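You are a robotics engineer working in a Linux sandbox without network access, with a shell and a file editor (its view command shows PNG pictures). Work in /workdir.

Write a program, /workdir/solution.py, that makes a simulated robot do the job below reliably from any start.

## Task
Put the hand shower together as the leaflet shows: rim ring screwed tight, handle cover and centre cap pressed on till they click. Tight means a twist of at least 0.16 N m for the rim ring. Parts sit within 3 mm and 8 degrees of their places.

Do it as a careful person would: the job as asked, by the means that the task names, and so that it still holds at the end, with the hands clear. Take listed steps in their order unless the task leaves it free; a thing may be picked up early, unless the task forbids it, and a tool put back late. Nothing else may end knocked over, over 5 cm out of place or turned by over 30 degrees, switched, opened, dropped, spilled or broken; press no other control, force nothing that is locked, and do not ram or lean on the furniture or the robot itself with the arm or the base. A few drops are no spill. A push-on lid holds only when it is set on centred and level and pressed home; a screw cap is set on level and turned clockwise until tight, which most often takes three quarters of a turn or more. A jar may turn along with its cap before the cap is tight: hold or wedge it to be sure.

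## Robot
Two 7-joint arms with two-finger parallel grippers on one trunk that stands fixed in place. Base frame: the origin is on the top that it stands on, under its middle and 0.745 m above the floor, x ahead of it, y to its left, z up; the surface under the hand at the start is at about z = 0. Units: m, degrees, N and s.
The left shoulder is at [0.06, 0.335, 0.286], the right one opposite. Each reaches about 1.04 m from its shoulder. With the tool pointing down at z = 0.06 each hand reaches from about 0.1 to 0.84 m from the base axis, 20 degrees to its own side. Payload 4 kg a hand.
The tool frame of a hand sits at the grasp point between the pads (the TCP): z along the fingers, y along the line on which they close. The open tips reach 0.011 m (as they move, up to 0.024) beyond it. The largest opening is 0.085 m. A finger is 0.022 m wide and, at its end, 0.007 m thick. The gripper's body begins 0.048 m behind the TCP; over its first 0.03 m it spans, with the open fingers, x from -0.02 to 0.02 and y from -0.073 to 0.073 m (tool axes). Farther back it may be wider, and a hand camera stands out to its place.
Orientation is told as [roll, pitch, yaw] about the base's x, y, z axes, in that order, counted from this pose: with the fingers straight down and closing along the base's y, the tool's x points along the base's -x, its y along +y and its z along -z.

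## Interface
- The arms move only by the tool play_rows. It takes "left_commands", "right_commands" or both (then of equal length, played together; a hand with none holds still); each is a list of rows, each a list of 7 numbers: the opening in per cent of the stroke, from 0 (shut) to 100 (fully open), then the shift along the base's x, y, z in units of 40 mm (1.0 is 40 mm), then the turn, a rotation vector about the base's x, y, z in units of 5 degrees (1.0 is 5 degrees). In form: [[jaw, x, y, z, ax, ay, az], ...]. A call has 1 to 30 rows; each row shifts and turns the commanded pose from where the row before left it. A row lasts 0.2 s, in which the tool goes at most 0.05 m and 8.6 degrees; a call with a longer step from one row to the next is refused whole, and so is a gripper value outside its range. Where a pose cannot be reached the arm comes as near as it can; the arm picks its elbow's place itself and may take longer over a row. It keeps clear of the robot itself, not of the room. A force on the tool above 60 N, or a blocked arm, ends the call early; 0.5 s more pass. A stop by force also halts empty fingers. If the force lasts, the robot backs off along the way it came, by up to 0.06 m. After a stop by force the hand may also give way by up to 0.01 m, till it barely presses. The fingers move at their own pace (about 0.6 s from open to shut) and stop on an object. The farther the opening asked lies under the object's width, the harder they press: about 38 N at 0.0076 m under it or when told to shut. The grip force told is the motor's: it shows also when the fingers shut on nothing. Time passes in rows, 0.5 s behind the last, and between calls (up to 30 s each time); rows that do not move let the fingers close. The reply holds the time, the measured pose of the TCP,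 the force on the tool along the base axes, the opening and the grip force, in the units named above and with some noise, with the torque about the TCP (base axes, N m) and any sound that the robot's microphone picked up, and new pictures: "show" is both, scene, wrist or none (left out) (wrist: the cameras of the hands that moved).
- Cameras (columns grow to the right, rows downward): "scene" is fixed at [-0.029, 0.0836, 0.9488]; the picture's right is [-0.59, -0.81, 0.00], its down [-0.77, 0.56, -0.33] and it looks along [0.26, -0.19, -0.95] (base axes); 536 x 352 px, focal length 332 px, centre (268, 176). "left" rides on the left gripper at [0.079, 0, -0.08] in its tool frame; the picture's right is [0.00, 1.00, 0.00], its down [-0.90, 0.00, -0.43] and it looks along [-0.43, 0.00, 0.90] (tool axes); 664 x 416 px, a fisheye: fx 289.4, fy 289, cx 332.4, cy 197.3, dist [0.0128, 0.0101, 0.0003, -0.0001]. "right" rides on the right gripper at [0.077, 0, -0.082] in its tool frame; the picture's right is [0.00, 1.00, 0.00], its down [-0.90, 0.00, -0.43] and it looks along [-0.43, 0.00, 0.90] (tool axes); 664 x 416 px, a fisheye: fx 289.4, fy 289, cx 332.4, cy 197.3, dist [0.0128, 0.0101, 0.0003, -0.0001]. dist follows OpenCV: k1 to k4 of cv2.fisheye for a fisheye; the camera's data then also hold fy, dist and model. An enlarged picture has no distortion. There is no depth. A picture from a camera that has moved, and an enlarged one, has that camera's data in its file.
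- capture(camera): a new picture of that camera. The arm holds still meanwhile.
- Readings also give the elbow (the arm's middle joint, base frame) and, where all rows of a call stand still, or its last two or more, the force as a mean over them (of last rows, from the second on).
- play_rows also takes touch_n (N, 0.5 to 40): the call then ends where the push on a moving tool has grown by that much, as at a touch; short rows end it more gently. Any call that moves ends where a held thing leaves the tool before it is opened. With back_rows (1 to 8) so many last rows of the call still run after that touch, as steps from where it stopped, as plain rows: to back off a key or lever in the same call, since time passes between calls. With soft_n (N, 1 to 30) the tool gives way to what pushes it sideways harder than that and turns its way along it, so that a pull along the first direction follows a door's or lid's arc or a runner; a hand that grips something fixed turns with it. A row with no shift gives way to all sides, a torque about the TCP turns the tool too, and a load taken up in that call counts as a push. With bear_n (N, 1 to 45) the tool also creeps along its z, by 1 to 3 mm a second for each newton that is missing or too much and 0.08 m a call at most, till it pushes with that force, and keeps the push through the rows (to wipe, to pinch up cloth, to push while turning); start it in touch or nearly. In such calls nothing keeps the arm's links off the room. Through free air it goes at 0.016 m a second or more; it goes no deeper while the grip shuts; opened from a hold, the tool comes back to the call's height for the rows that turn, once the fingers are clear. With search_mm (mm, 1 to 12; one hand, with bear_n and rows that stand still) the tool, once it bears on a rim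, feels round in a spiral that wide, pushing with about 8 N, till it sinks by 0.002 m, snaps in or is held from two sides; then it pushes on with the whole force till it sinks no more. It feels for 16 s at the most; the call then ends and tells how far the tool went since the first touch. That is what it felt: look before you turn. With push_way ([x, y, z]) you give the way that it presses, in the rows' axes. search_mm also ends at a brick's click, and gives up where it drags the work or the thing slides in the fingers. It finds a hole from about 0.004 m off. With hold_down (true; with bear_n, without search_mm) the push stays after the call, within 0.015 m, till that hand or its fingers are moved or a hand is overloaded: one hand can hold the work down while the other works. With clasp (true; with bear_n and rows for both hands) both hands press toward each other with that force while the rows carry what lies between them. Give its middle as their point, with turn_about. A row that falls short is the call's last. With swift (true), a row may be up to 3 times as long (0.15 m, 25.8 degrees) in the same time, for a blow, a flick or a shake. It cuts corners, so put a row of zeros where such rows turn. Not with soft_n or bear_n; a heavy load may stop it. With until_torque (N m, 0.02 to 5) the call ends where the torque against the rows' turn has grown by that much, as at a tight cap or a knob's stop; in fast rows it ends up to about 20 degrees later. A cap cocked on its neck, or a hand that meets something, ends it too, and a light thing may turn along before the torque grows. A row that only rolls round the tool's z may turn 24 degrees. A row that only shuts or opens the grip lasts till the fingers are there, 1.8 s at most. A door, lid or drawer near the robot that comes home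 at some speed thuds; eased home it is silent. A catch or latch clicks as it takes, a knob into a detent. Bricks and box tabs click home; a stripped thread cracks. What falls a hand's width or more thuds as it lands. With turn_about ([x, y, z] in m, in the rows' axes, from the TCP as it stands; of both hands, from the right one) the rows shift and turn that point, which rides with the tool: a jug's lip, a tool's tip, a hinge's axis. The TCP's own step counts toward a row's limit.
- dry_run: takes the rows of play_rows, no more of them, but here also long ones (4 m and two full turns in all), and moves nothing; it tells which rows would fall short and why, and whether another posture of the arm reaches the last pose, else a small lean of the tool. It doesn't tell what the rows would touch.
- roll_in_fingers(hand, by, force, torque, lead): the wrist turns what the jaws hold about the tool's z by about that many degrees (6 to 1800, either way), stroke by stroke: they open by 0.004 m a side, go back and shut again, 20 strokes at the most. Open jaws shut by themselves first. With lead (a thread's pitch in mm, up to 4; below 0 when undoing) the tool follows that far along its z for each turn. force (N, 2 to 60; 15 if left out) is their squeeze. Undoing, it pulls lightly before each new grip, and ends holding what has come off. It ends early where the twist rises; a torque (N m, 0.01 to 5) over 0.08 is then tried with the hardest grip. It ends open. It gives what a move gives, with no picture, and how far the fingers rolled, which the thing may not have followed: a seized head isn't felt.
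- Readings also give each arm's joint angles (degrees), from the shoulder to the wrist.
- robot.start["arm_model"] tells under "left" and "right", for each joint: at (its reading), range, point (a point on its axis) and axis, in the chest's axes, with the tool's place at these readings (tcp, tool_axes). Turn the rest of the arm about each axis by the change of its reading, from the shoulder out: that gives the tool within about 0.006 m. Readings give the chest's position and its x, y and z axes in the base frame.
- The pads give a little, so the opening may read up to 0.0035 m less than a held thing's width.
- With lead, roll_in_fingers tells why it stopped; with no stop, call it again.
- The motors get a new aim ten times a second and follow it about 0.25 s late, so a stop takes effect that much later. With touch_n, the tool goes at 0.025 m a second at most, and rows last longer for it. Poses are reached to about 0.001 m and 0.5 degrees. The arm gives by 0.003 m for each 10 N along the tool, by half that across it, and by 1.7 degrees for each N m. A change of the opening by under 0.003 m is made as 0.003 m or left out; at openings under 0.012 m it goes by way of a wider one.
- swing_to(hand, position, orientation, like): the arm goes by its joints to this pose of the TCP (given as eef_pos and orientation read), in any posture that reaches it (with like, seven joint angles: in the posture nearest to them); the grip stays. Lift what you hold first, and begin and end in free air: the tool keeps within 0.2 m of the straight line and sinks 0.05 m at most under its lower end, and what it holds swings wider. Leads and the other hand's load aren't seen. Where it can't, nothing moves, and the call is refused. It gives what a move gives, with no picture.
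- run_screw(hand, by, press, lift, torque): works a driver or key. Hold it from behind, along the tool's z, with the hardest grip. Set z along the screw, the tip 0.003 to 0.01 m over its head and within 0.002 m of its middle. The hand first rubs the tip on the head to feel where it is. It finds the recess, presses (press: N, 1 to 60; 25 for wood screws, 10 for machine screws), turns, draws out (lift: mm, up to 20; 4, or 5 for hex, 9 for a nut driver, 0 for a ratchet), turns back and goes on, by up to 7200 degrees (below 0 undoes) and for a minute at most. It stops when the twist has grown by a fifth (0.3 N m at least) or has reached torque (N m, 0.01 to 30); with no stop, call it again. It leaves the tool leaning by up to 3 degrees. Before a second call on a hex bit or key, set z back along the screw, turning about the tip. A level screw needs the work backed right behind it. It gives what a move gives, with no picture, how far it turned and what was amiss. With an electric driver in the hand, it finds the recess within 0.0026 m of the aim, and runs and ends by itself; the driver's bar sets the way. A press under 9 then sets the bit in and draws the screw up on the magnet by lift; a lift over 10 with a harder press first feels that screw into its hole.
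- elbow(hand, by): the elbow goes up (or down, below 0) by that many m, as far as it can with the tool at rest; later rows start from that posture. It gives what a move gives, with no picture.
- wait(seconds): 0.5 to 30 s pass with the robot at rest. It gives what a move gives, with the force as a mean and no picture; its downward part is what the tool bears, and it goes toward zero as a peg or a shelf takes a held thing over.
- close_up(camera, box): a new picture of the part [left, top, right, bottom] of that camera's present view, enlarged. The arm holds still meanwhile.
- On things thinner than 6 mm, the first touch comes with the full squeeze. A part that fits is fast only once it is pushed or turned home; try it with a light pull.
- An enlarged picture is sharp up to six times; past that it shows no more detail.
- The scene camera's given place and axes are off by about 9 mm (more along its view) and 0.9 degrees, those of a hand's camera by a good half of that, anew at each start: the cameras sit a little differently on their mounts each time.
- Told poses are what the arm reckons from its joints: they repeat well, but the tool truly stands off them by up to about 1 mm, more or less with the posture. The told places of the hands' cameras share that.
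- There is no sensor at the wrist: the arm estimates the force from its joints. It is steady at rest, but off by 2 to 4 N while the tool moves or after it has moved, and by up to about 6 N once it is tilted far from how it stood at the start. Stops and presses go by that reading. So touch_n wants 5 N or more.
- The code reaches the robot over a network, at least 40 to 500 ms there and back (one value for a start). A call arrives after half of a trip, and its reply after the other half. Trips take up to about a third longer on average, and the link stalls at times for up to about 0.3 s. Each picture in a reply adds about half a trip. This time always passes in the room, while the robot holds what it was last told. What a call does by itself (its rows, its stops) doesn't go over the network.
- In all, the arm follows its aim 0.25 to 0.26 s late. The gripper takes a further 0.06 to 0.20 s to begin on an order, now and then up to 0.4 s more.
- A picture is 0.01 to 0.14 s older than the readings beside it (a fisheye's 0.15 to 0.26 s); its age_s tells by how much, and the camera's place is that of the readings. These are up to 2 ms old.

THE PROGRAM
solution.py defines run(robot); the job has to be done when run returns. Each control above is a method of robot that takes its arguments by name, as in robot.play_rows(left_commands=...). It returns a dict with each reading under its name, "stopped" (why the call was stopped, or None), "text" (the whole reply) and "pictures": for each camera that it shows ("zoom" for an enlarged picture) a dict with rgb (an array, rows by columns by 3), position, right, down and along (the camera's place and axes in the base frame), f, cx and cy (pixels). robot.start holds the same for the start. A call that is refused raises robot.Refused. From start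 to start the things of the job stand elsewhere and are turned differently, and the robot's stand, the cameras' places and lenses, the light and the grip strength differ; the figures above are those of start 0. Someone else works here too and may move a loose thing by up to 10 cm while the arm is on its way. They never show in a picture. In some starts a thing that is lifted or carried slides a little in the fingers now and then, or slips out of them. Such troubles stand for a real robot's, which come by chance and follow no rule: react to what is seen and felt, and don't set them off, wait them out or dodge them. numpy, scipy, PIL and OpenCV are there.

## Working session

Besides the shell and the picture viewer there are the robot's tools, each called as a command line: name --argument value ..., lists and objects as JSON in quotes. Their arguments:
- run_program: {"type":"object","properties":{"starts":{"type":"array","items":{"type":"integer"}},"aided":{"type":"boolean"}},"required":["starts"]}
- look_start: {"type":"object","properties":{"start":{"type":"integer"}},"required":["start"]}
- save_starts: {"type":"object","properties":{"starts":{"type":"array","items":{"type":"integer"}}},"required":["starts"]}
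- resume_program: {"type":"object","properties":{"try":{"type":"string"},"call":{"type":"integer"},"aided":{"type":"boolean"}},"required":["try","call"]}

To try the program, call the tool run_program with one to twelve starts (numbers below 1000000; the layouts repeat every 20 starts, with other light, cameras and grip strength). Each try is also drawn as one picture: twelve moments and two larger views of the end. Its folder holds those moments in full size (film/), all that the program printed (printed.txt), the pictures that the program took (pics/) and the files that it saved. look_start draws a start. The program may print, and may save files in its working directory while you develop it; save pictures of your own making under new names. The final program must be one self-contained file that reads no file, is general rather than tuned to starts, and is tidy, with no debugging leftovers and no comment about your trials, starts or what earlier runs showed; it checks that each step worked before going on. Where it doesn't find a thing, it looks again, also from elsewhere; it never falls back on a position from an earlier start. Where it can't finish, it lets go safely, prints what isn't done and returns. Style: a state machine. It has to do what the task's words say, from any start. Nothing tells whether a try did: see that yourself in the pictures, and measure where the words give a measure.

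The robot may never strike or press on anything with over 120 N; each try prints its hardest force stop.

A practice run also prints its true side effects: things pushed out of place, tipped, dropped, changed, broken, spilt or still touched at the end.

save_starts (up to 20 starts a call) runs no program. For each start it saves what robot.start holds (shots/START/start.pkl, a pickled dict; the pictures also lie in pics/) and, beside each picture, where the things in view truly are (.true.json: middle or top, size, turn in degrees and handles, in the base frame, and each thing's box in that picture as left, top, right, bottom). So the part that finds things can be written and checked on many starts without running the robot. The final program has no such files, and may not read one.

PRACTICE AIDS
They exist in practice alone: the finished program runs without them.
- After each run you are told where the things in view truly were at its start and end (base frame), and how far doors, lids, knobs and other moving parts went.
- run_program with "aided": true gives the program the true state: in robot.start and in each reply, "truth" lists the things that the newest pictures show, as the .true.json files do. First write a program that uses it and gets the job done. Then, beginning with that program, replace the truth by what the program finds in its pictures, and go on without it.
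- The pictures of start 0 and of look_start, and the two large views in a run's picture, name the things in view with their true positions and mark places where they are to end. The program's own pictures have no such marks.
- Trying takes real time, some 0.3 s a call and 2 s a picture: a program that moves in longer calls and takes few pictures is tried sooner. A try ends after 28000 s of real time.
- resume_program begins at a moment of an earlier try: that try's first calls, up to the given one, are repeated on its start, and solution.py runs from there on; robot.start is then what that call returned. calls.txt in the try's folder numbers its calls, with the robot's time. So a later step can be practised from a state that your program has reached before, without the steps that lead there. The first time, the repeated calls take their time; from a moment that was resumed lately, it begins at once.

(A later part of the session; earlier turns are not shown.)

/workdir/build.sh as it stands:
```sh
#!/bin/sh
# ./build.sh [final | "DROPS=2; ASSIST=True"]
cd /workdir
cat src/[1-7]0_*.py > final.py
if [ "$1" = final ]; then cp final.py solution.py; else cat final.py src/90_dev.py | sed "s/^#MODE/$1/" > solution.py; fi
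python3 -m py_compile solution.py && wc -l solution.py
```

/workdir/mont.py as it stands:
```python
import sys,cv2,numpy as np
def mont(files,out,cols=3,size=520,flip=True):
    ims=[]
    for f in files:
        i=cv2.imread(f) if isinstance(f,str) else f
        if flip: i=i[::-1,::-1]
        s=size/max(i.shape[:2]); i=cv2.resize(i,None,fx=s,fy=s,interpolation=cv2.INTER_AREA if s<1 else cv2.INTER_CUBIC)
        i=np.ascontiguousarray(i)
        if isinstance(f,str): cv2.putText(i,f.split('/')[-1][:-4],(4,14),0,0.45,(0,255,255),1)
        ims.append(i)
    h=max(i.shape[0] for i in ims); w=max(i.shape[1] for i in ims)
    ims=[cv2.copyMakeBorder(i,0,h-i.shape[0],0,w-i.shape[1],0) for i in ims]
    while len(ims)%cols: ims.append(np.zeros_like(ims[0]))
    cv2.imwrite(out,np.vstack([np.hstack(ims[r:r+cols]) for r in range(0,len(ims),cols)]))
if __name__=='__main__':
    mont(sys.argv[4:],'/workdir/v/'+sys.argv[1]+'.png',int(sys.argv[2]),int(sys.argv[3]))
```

View /workdir/v/c206.png

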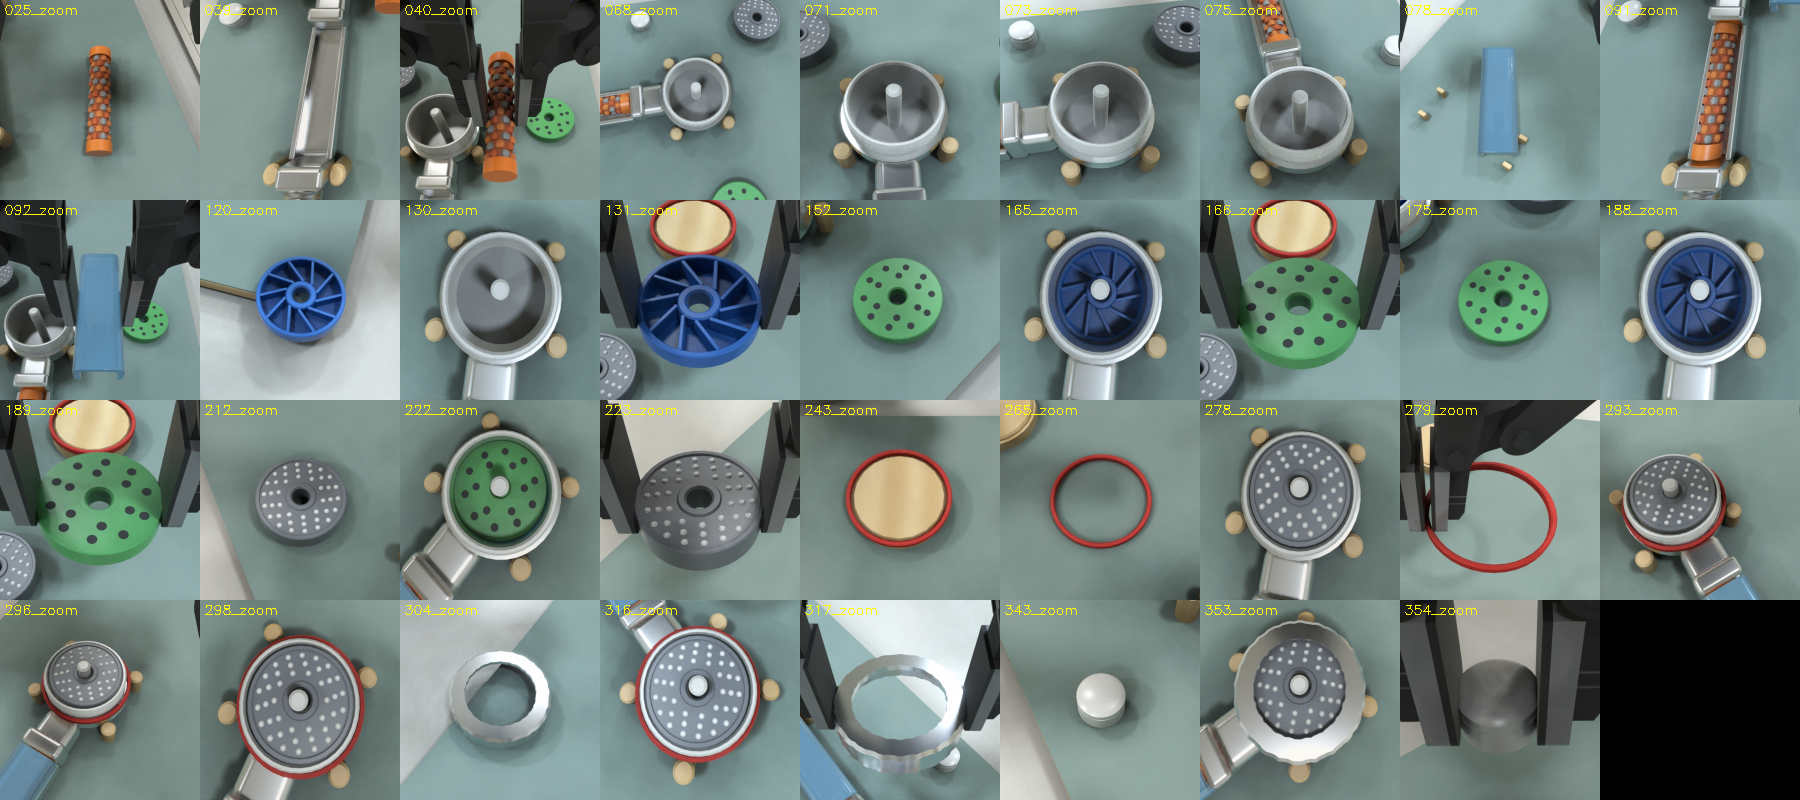

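View /workdir/v/c214.png

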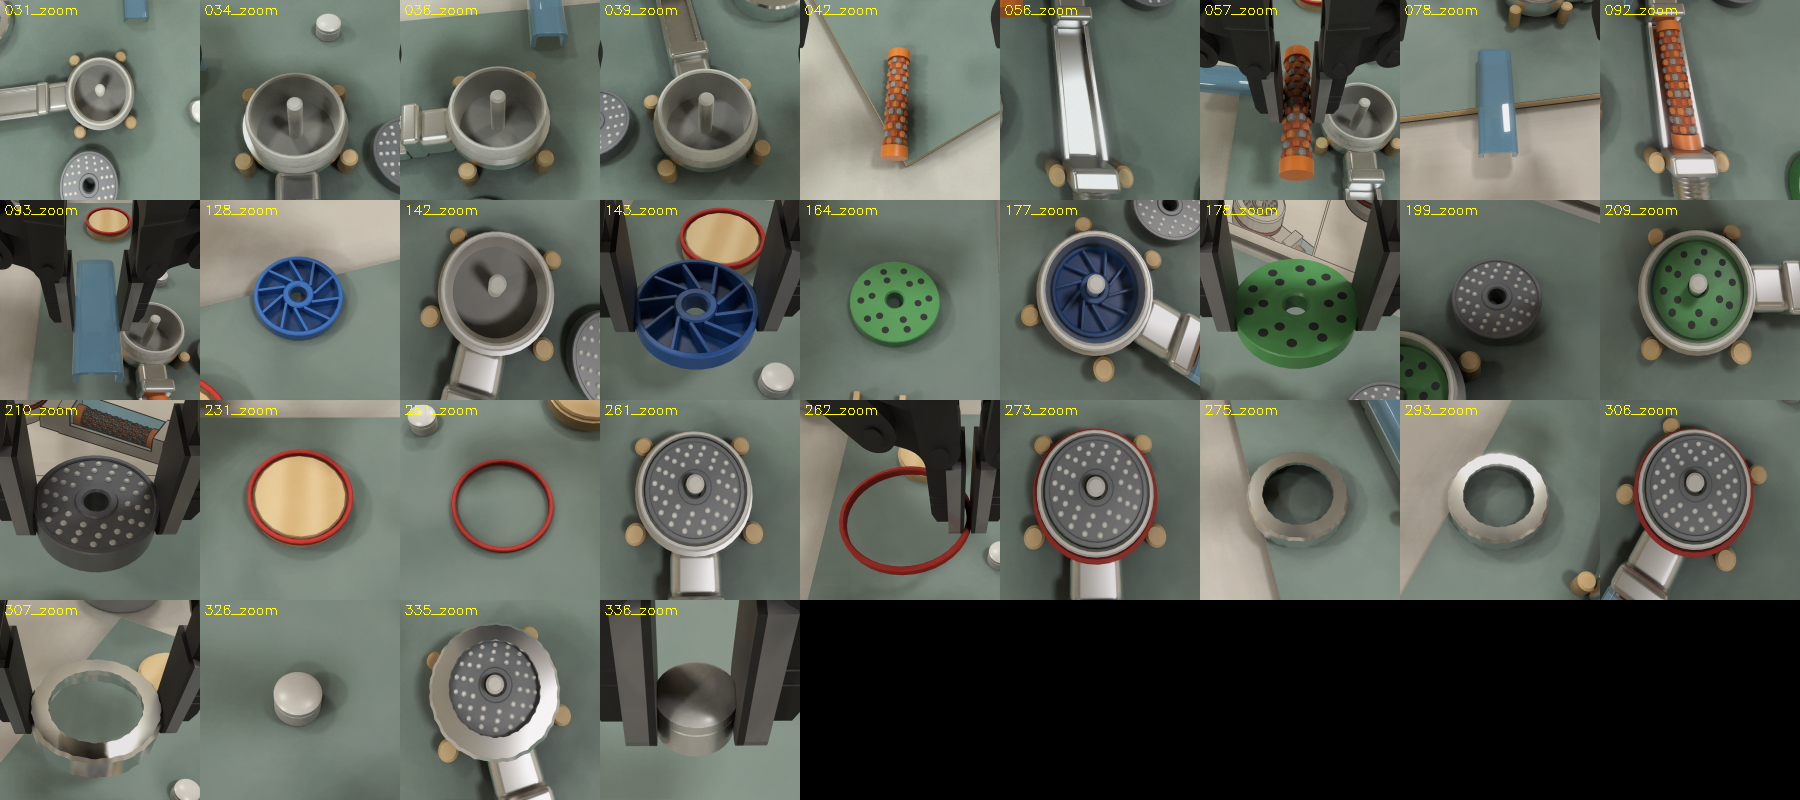

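```bash
cd /workdir && ls runs | tail -45 | tr '\n' ' '; echo; for d in runs/05[2-6]_*; do [ -f $d/log.txt ] && { echo $d; grep -iE "twist" $d/log.txt | tail -1 | cut -c1-420; grep -ciE "snap|click" $d/log.txt; }; done | head -40; cmp solution.py runs/059_start214/solution.py && cmp solution.py final.py && echo "solution.py is the tried file"; grep -nE "open\(|imread|imwrite|pickle|truth|print\(|sleep|start [0-9]|trial|debug" solution.py; python3 -m pyflakes solution.py 2>&1 | head
```

```text
051_start185 051_start186 051_start187 051_start188 051_start189 052_start180 053_start180 054_start180 055_start200 055_start220 055_start240 055_start260 055_start280 055_start300 056_start200 056_start220 056_start240 056_start260 056_start280 056_start300 057_start190 057_start191 057_start192 057_start193 057_start194 057_start195 057_start196 057_start203 057_start205 057_start208 057_start320 057_start340 058_start194 059_start197 059_start198 059_start199 059_start201 059_start202 059_start204 059_start206 059_start207 059_start209 059_start210 059_start211 059_start214 
runs/055_start200
0
runs/055_start220
0
runs/055_start240
0
runs/055_start260
0
runs/055_start280
0
runs/055_start300
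0
runs/056_start200
0
runs/056_start220
0
runs/056_start240
0
runs/056_start260
0
runs/056_start280
0
runs/056_start300
0
solution.py is the tried file
881:def footprint(kind, pose):
1131:                print(f'{self.kind.name}: {trouble}')
1173:        others = [stone for kind, pose in self.lying.items() if kind is not self.kind for stone in footprint(kind, pose)]
1747:        print('Not done: ' + ', '.join(kind.name for kind in self.todo) if self.todo else 'The hand shower is assembled.')
python3.13: No module named pyflakes
```

```bash
cd /workdir && python3 - <<'E'
import glob,cv2
from mont import mont
ims=[]
for d in sorted(glob.glob('runs/059_start*')):
    i=cv2.imread(d+'/film.png')[600:1000,0:640].copy(); cv2.putText(i,d[-3:],(20,30),0,1,(0,0,255),2); ims.append(i)
mont(ims,'v/ends059.png',4,480,flip=False)
E
cat runs/059_start*/printed.txt | sort | uniq -c
```

```text
     12 The hand shower is assembled.
      1 bead cartridge: it is not where it was seen
      1 bead cartridge: the fingers did not close on it
      1 centre cap: it is not where it was seen
      1 centre cap: it slipped out of the fingers
      1 centre cap: the fingers did not close on it
      1 rim ring: it slipped out of the fingers
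      2 rim seal: it slipped out of the fingers
      1 swirl wheel: it is not where it was seen
      1 swirl wheel: the fingers did not close on it
```

View /workdir/v/ends059.png

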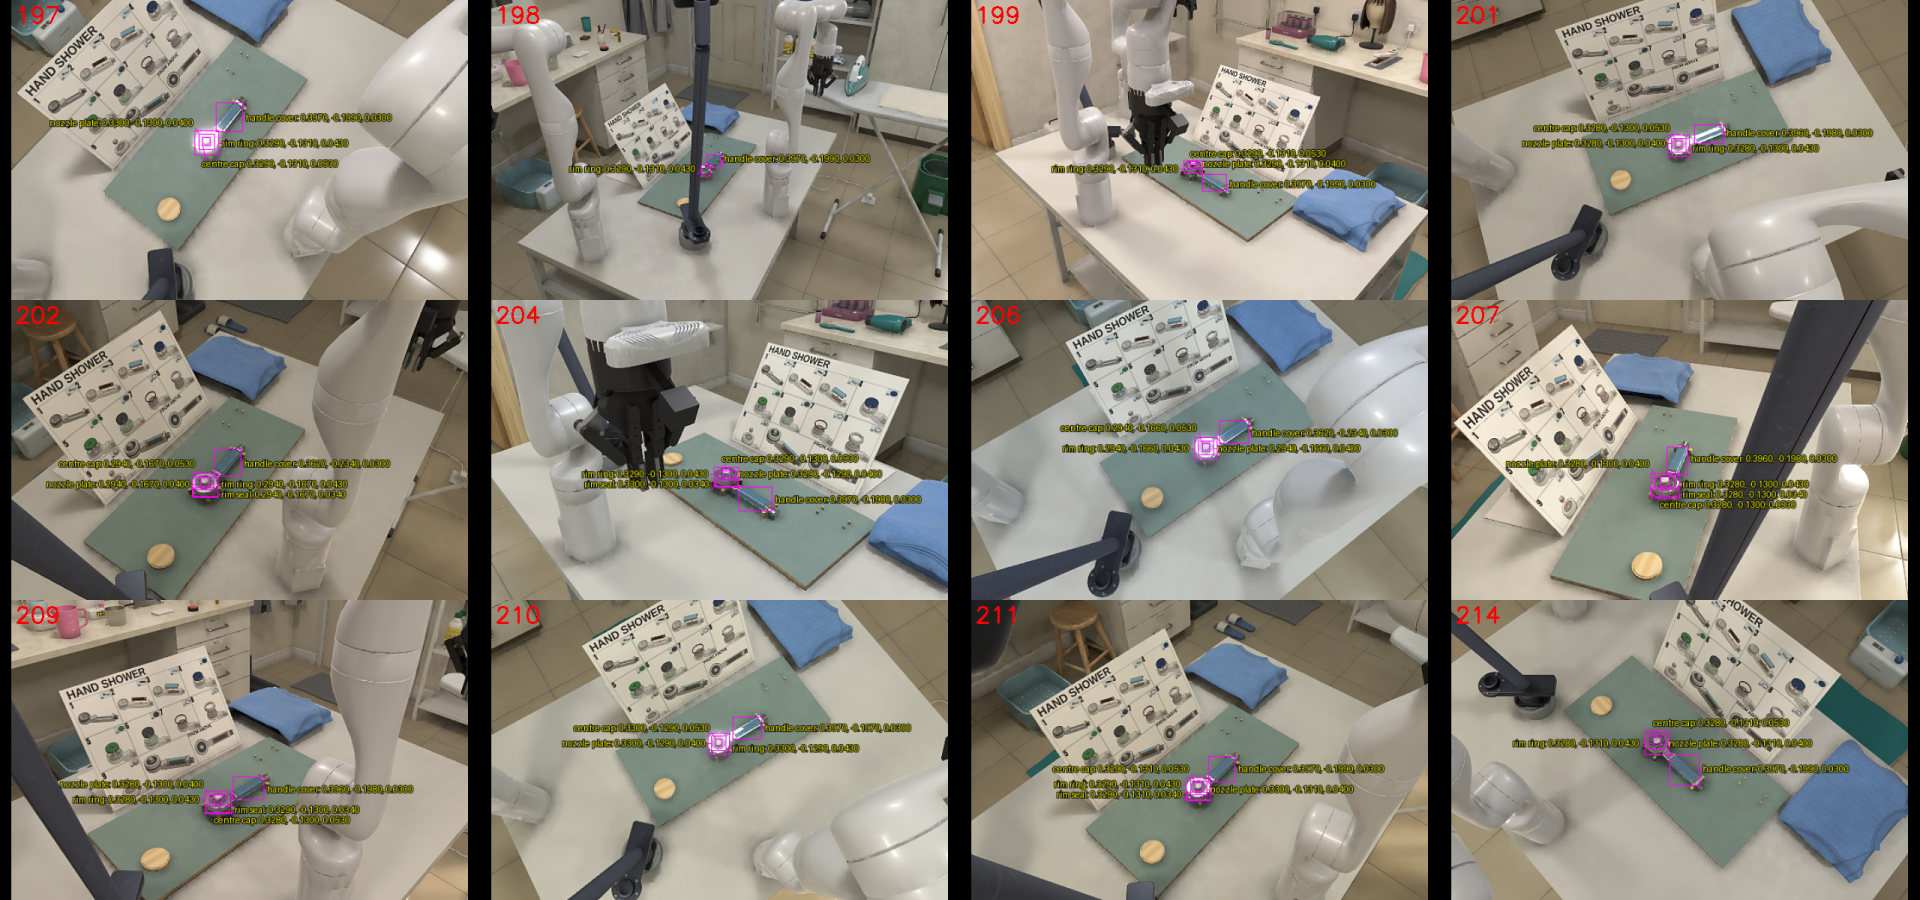

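```bash
cd /workdir; echo ---; grep -rilE "twist" runs/*/log.txt runs/*/printed.txt 2>/dev/null | tail -8; f=$(grep -rilE "twist" runs/*/log.txt runs/*/printed.txt 2>/dev/null | tail -1); grep -iE "twist" $f | tail -3 | cut -c1-900; grep -E "roll_in" runs/059_start214/calls.txt
```

```text
---
runs/050_start170/log.txt
runs/050_start171/log.txt
runs/050_start172/log.txt
runs/050_start173/log.txt
runs/050_start174/log.txt
runs/050_start175/log.txt
runs/050_start176/log.txt
runs/020_start1/printed.txt
t=230.9 p=[0.3293, -0.13, 0.0603] o=[0.6, 0.0, 9.9] F=[0.9, 0.5, -0.2] T=[0.05, 0.07, -0.11] gap=0.0745 ff=0.1 ['fingers rolled: 712.0', 'strokes: 6', ['clock: 230.9', 'fingers rolled: 712.0', 'strokes: 6', 'stopped: the twist at the wrist rose to the torque asked for']
t=243.0 p=[0.3297, -0.1307, 0.0603] o=[0.5, 0.3, 7.0] F=[1.4, 0.6, 0.7] T=[-0.08, 0.32, -0.01] gap=0.074 ff=0.1 ['fingers rolled: 2.0', 'strokes: 2',  ['clock: 243.0', 'fingers rolled: 2.0', 'strokes: 2', 'stopped: the twist at the wrist rose to the torque asked for']
t=255.2 p=[0.3307, -0.1305, 0.0604] o=[0.3, 0.3, 0.0] F=[0.2, 1.0, -0.5] T=[-0.27, 0.03, -0.04] gap=0.0747 ff=0.0 ['fingers rolled: 2.0', 'strokes: 2' ['clock: 255.2', 'fingers rolled: 2.0', 'strokes: 2', 'stopped: the twist at the wrist rose to the torque asked for']
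277 636.5 s roll_in_fingers
278 676.6 s roll_in_fingers
279 688.9 s roll_in_fingers
```

```bash
cd /workdir && cat runs/*/log.txt runs/*/printed.txt 2>/dev/null | grep -oiE "[^'|;:]*twist[^'|;]*" | sed -E 's/[0-9.]+/N/g' | sort | uniq -c | sort -rn | head; grep roll_in runs/059_start209/calls.txt; cp solution.py keep_final_059.py; cat > solution.py <<'E'
def run(robot):
    print(robot.start['text'])
E
```

```text
    109  the twist at the wrist rose to the torque asked for
292 562.3 s roll_in_fingers
293 592.0 s roll_in_fingers
294 603.9 s roll_in_fingers
```

resume_program --try "059_start214" --call 279

```text
start 214: the program ran to its end; ended at 689 s after 0 calls; force stops 0; side effects: none; picture: runs/060_start214/film.png
truly, at the start (base frame, m): bead cartridge middle [0.467, -0.396, 0.021], turned -77.0 degrees; swirl wheel middle [0.191, 0.078, 0.016], turned 52.0 degrees; spreader plate middle [0.508, -0.185, 0.016], turned 160.0 degrees; nozzle plate middle [0.388, -0.096, 0.018], turned -134.0 degrees; rim seal middle [0.177, -0.014, 0.022], turned -45.0 degrees; handle cover middle [0.22, -0.169, 0.019], turned -141.0 degrees; rim ring middle [0.352, -0.267, 0.019], turned 147.0 degrees; centre cap middle [0.286, -0.05, 0.018], turned -6.0 degrees; hand shower leaflet middle [0.529, 0.036, 0.133], turned -45.0 degrees; shower body middle [0.376, -0.178, 0.033], turned -45.0 degrees; hand shower board middle [0.368, -0.141, 0.015], turned -45.0 degrees
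truly, at the end (base frame, m): bead cartridge middle [0.398, -0.198, 0.024], turned -45.0 degrees; swirl wheel middle [0.328, -0.13, 0.022], turned 85.0 degrees; spreader plate middle [0.328, -0.13, 0.03], turned 105.0 degrees; nozzle plate middle [0.328, -0.13, 0.04], turned -161.0 degrees; rim seal middle [0.328, -0.13, 0.034], turned -69.0 degrees; handle cover middle [0.396, -0.198, 0.03], turned -45.0 degrees; rim ring middle [0.328, -0.131, 0.043], turned -175.0 degrees; centre cap middle [0.286, -0.05, 0.018], turned -6.0 degrees; shower body middle [0.376, -0.178, 0.033], turned -45.0 degrees; hand shower board middle [0.368, -0.142, 0.015], turned -45.0 degrees; hand shower leaflet middle [0.529, 0.036, 0.133], turned -45.0 degrees
clock: 688.9
left_eef_pos: [0.3295, -0.1302, 0.0613]
left_orientation: [0.0, 0.3, 32.0]
left_contact_force: [0.7, -1.2, 1.3]
left_mean force: [0.69, -1.39, 1.59]
left_wrist_torque: [0.21, 0.17, 0.02]
left_finger_gap: 0.0743
left_finger_force: 0.1
left_joint angles: [41.3, 50.3, -32.1, 85.7, 30.4, 52.9, 65.3]
left_elbow: [0.3051, 0.1232, 0.5571]
right_eef_pos: [0.2658, -0.5795, 0.3598]
right_orientation: [0.0, -0.3, 130.1]
right_contact_force: [0.4, 1.0, 2.5]
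right_mean force: [0.45, 0.93, 2.61]
right_wrist_torque: [0.05, 0.21, -0.2]
right_finger_gap: 0.0
right_finger_force: 35.6
right_joint angles: [-37.4, 1.5, 13.8, 95.3, -0.4, 83.6, 1.4]
right_elbow: [0.066, -0.342, 0.7061]
chest position: [0.0001, 0.0001, 0.2858]
chest axes: [[1.0, 0.0, 0.0], [0.0, 1.0, 0.0], [0.0, 0.0, 1.0]]
fingers rolled: 2.0
strokes: 2
stopped: the twist at the wrist rose to the torque asked for
```

```bash
cd /workdir && ./build.sh final && cmp solution.py keep_final_059.py && cmp solution.py runs/059_start214/solution.py && echo "restored: solution.py is the tried file"
```

```text
1751 solution.py
restored: solution.py is the tried file
```

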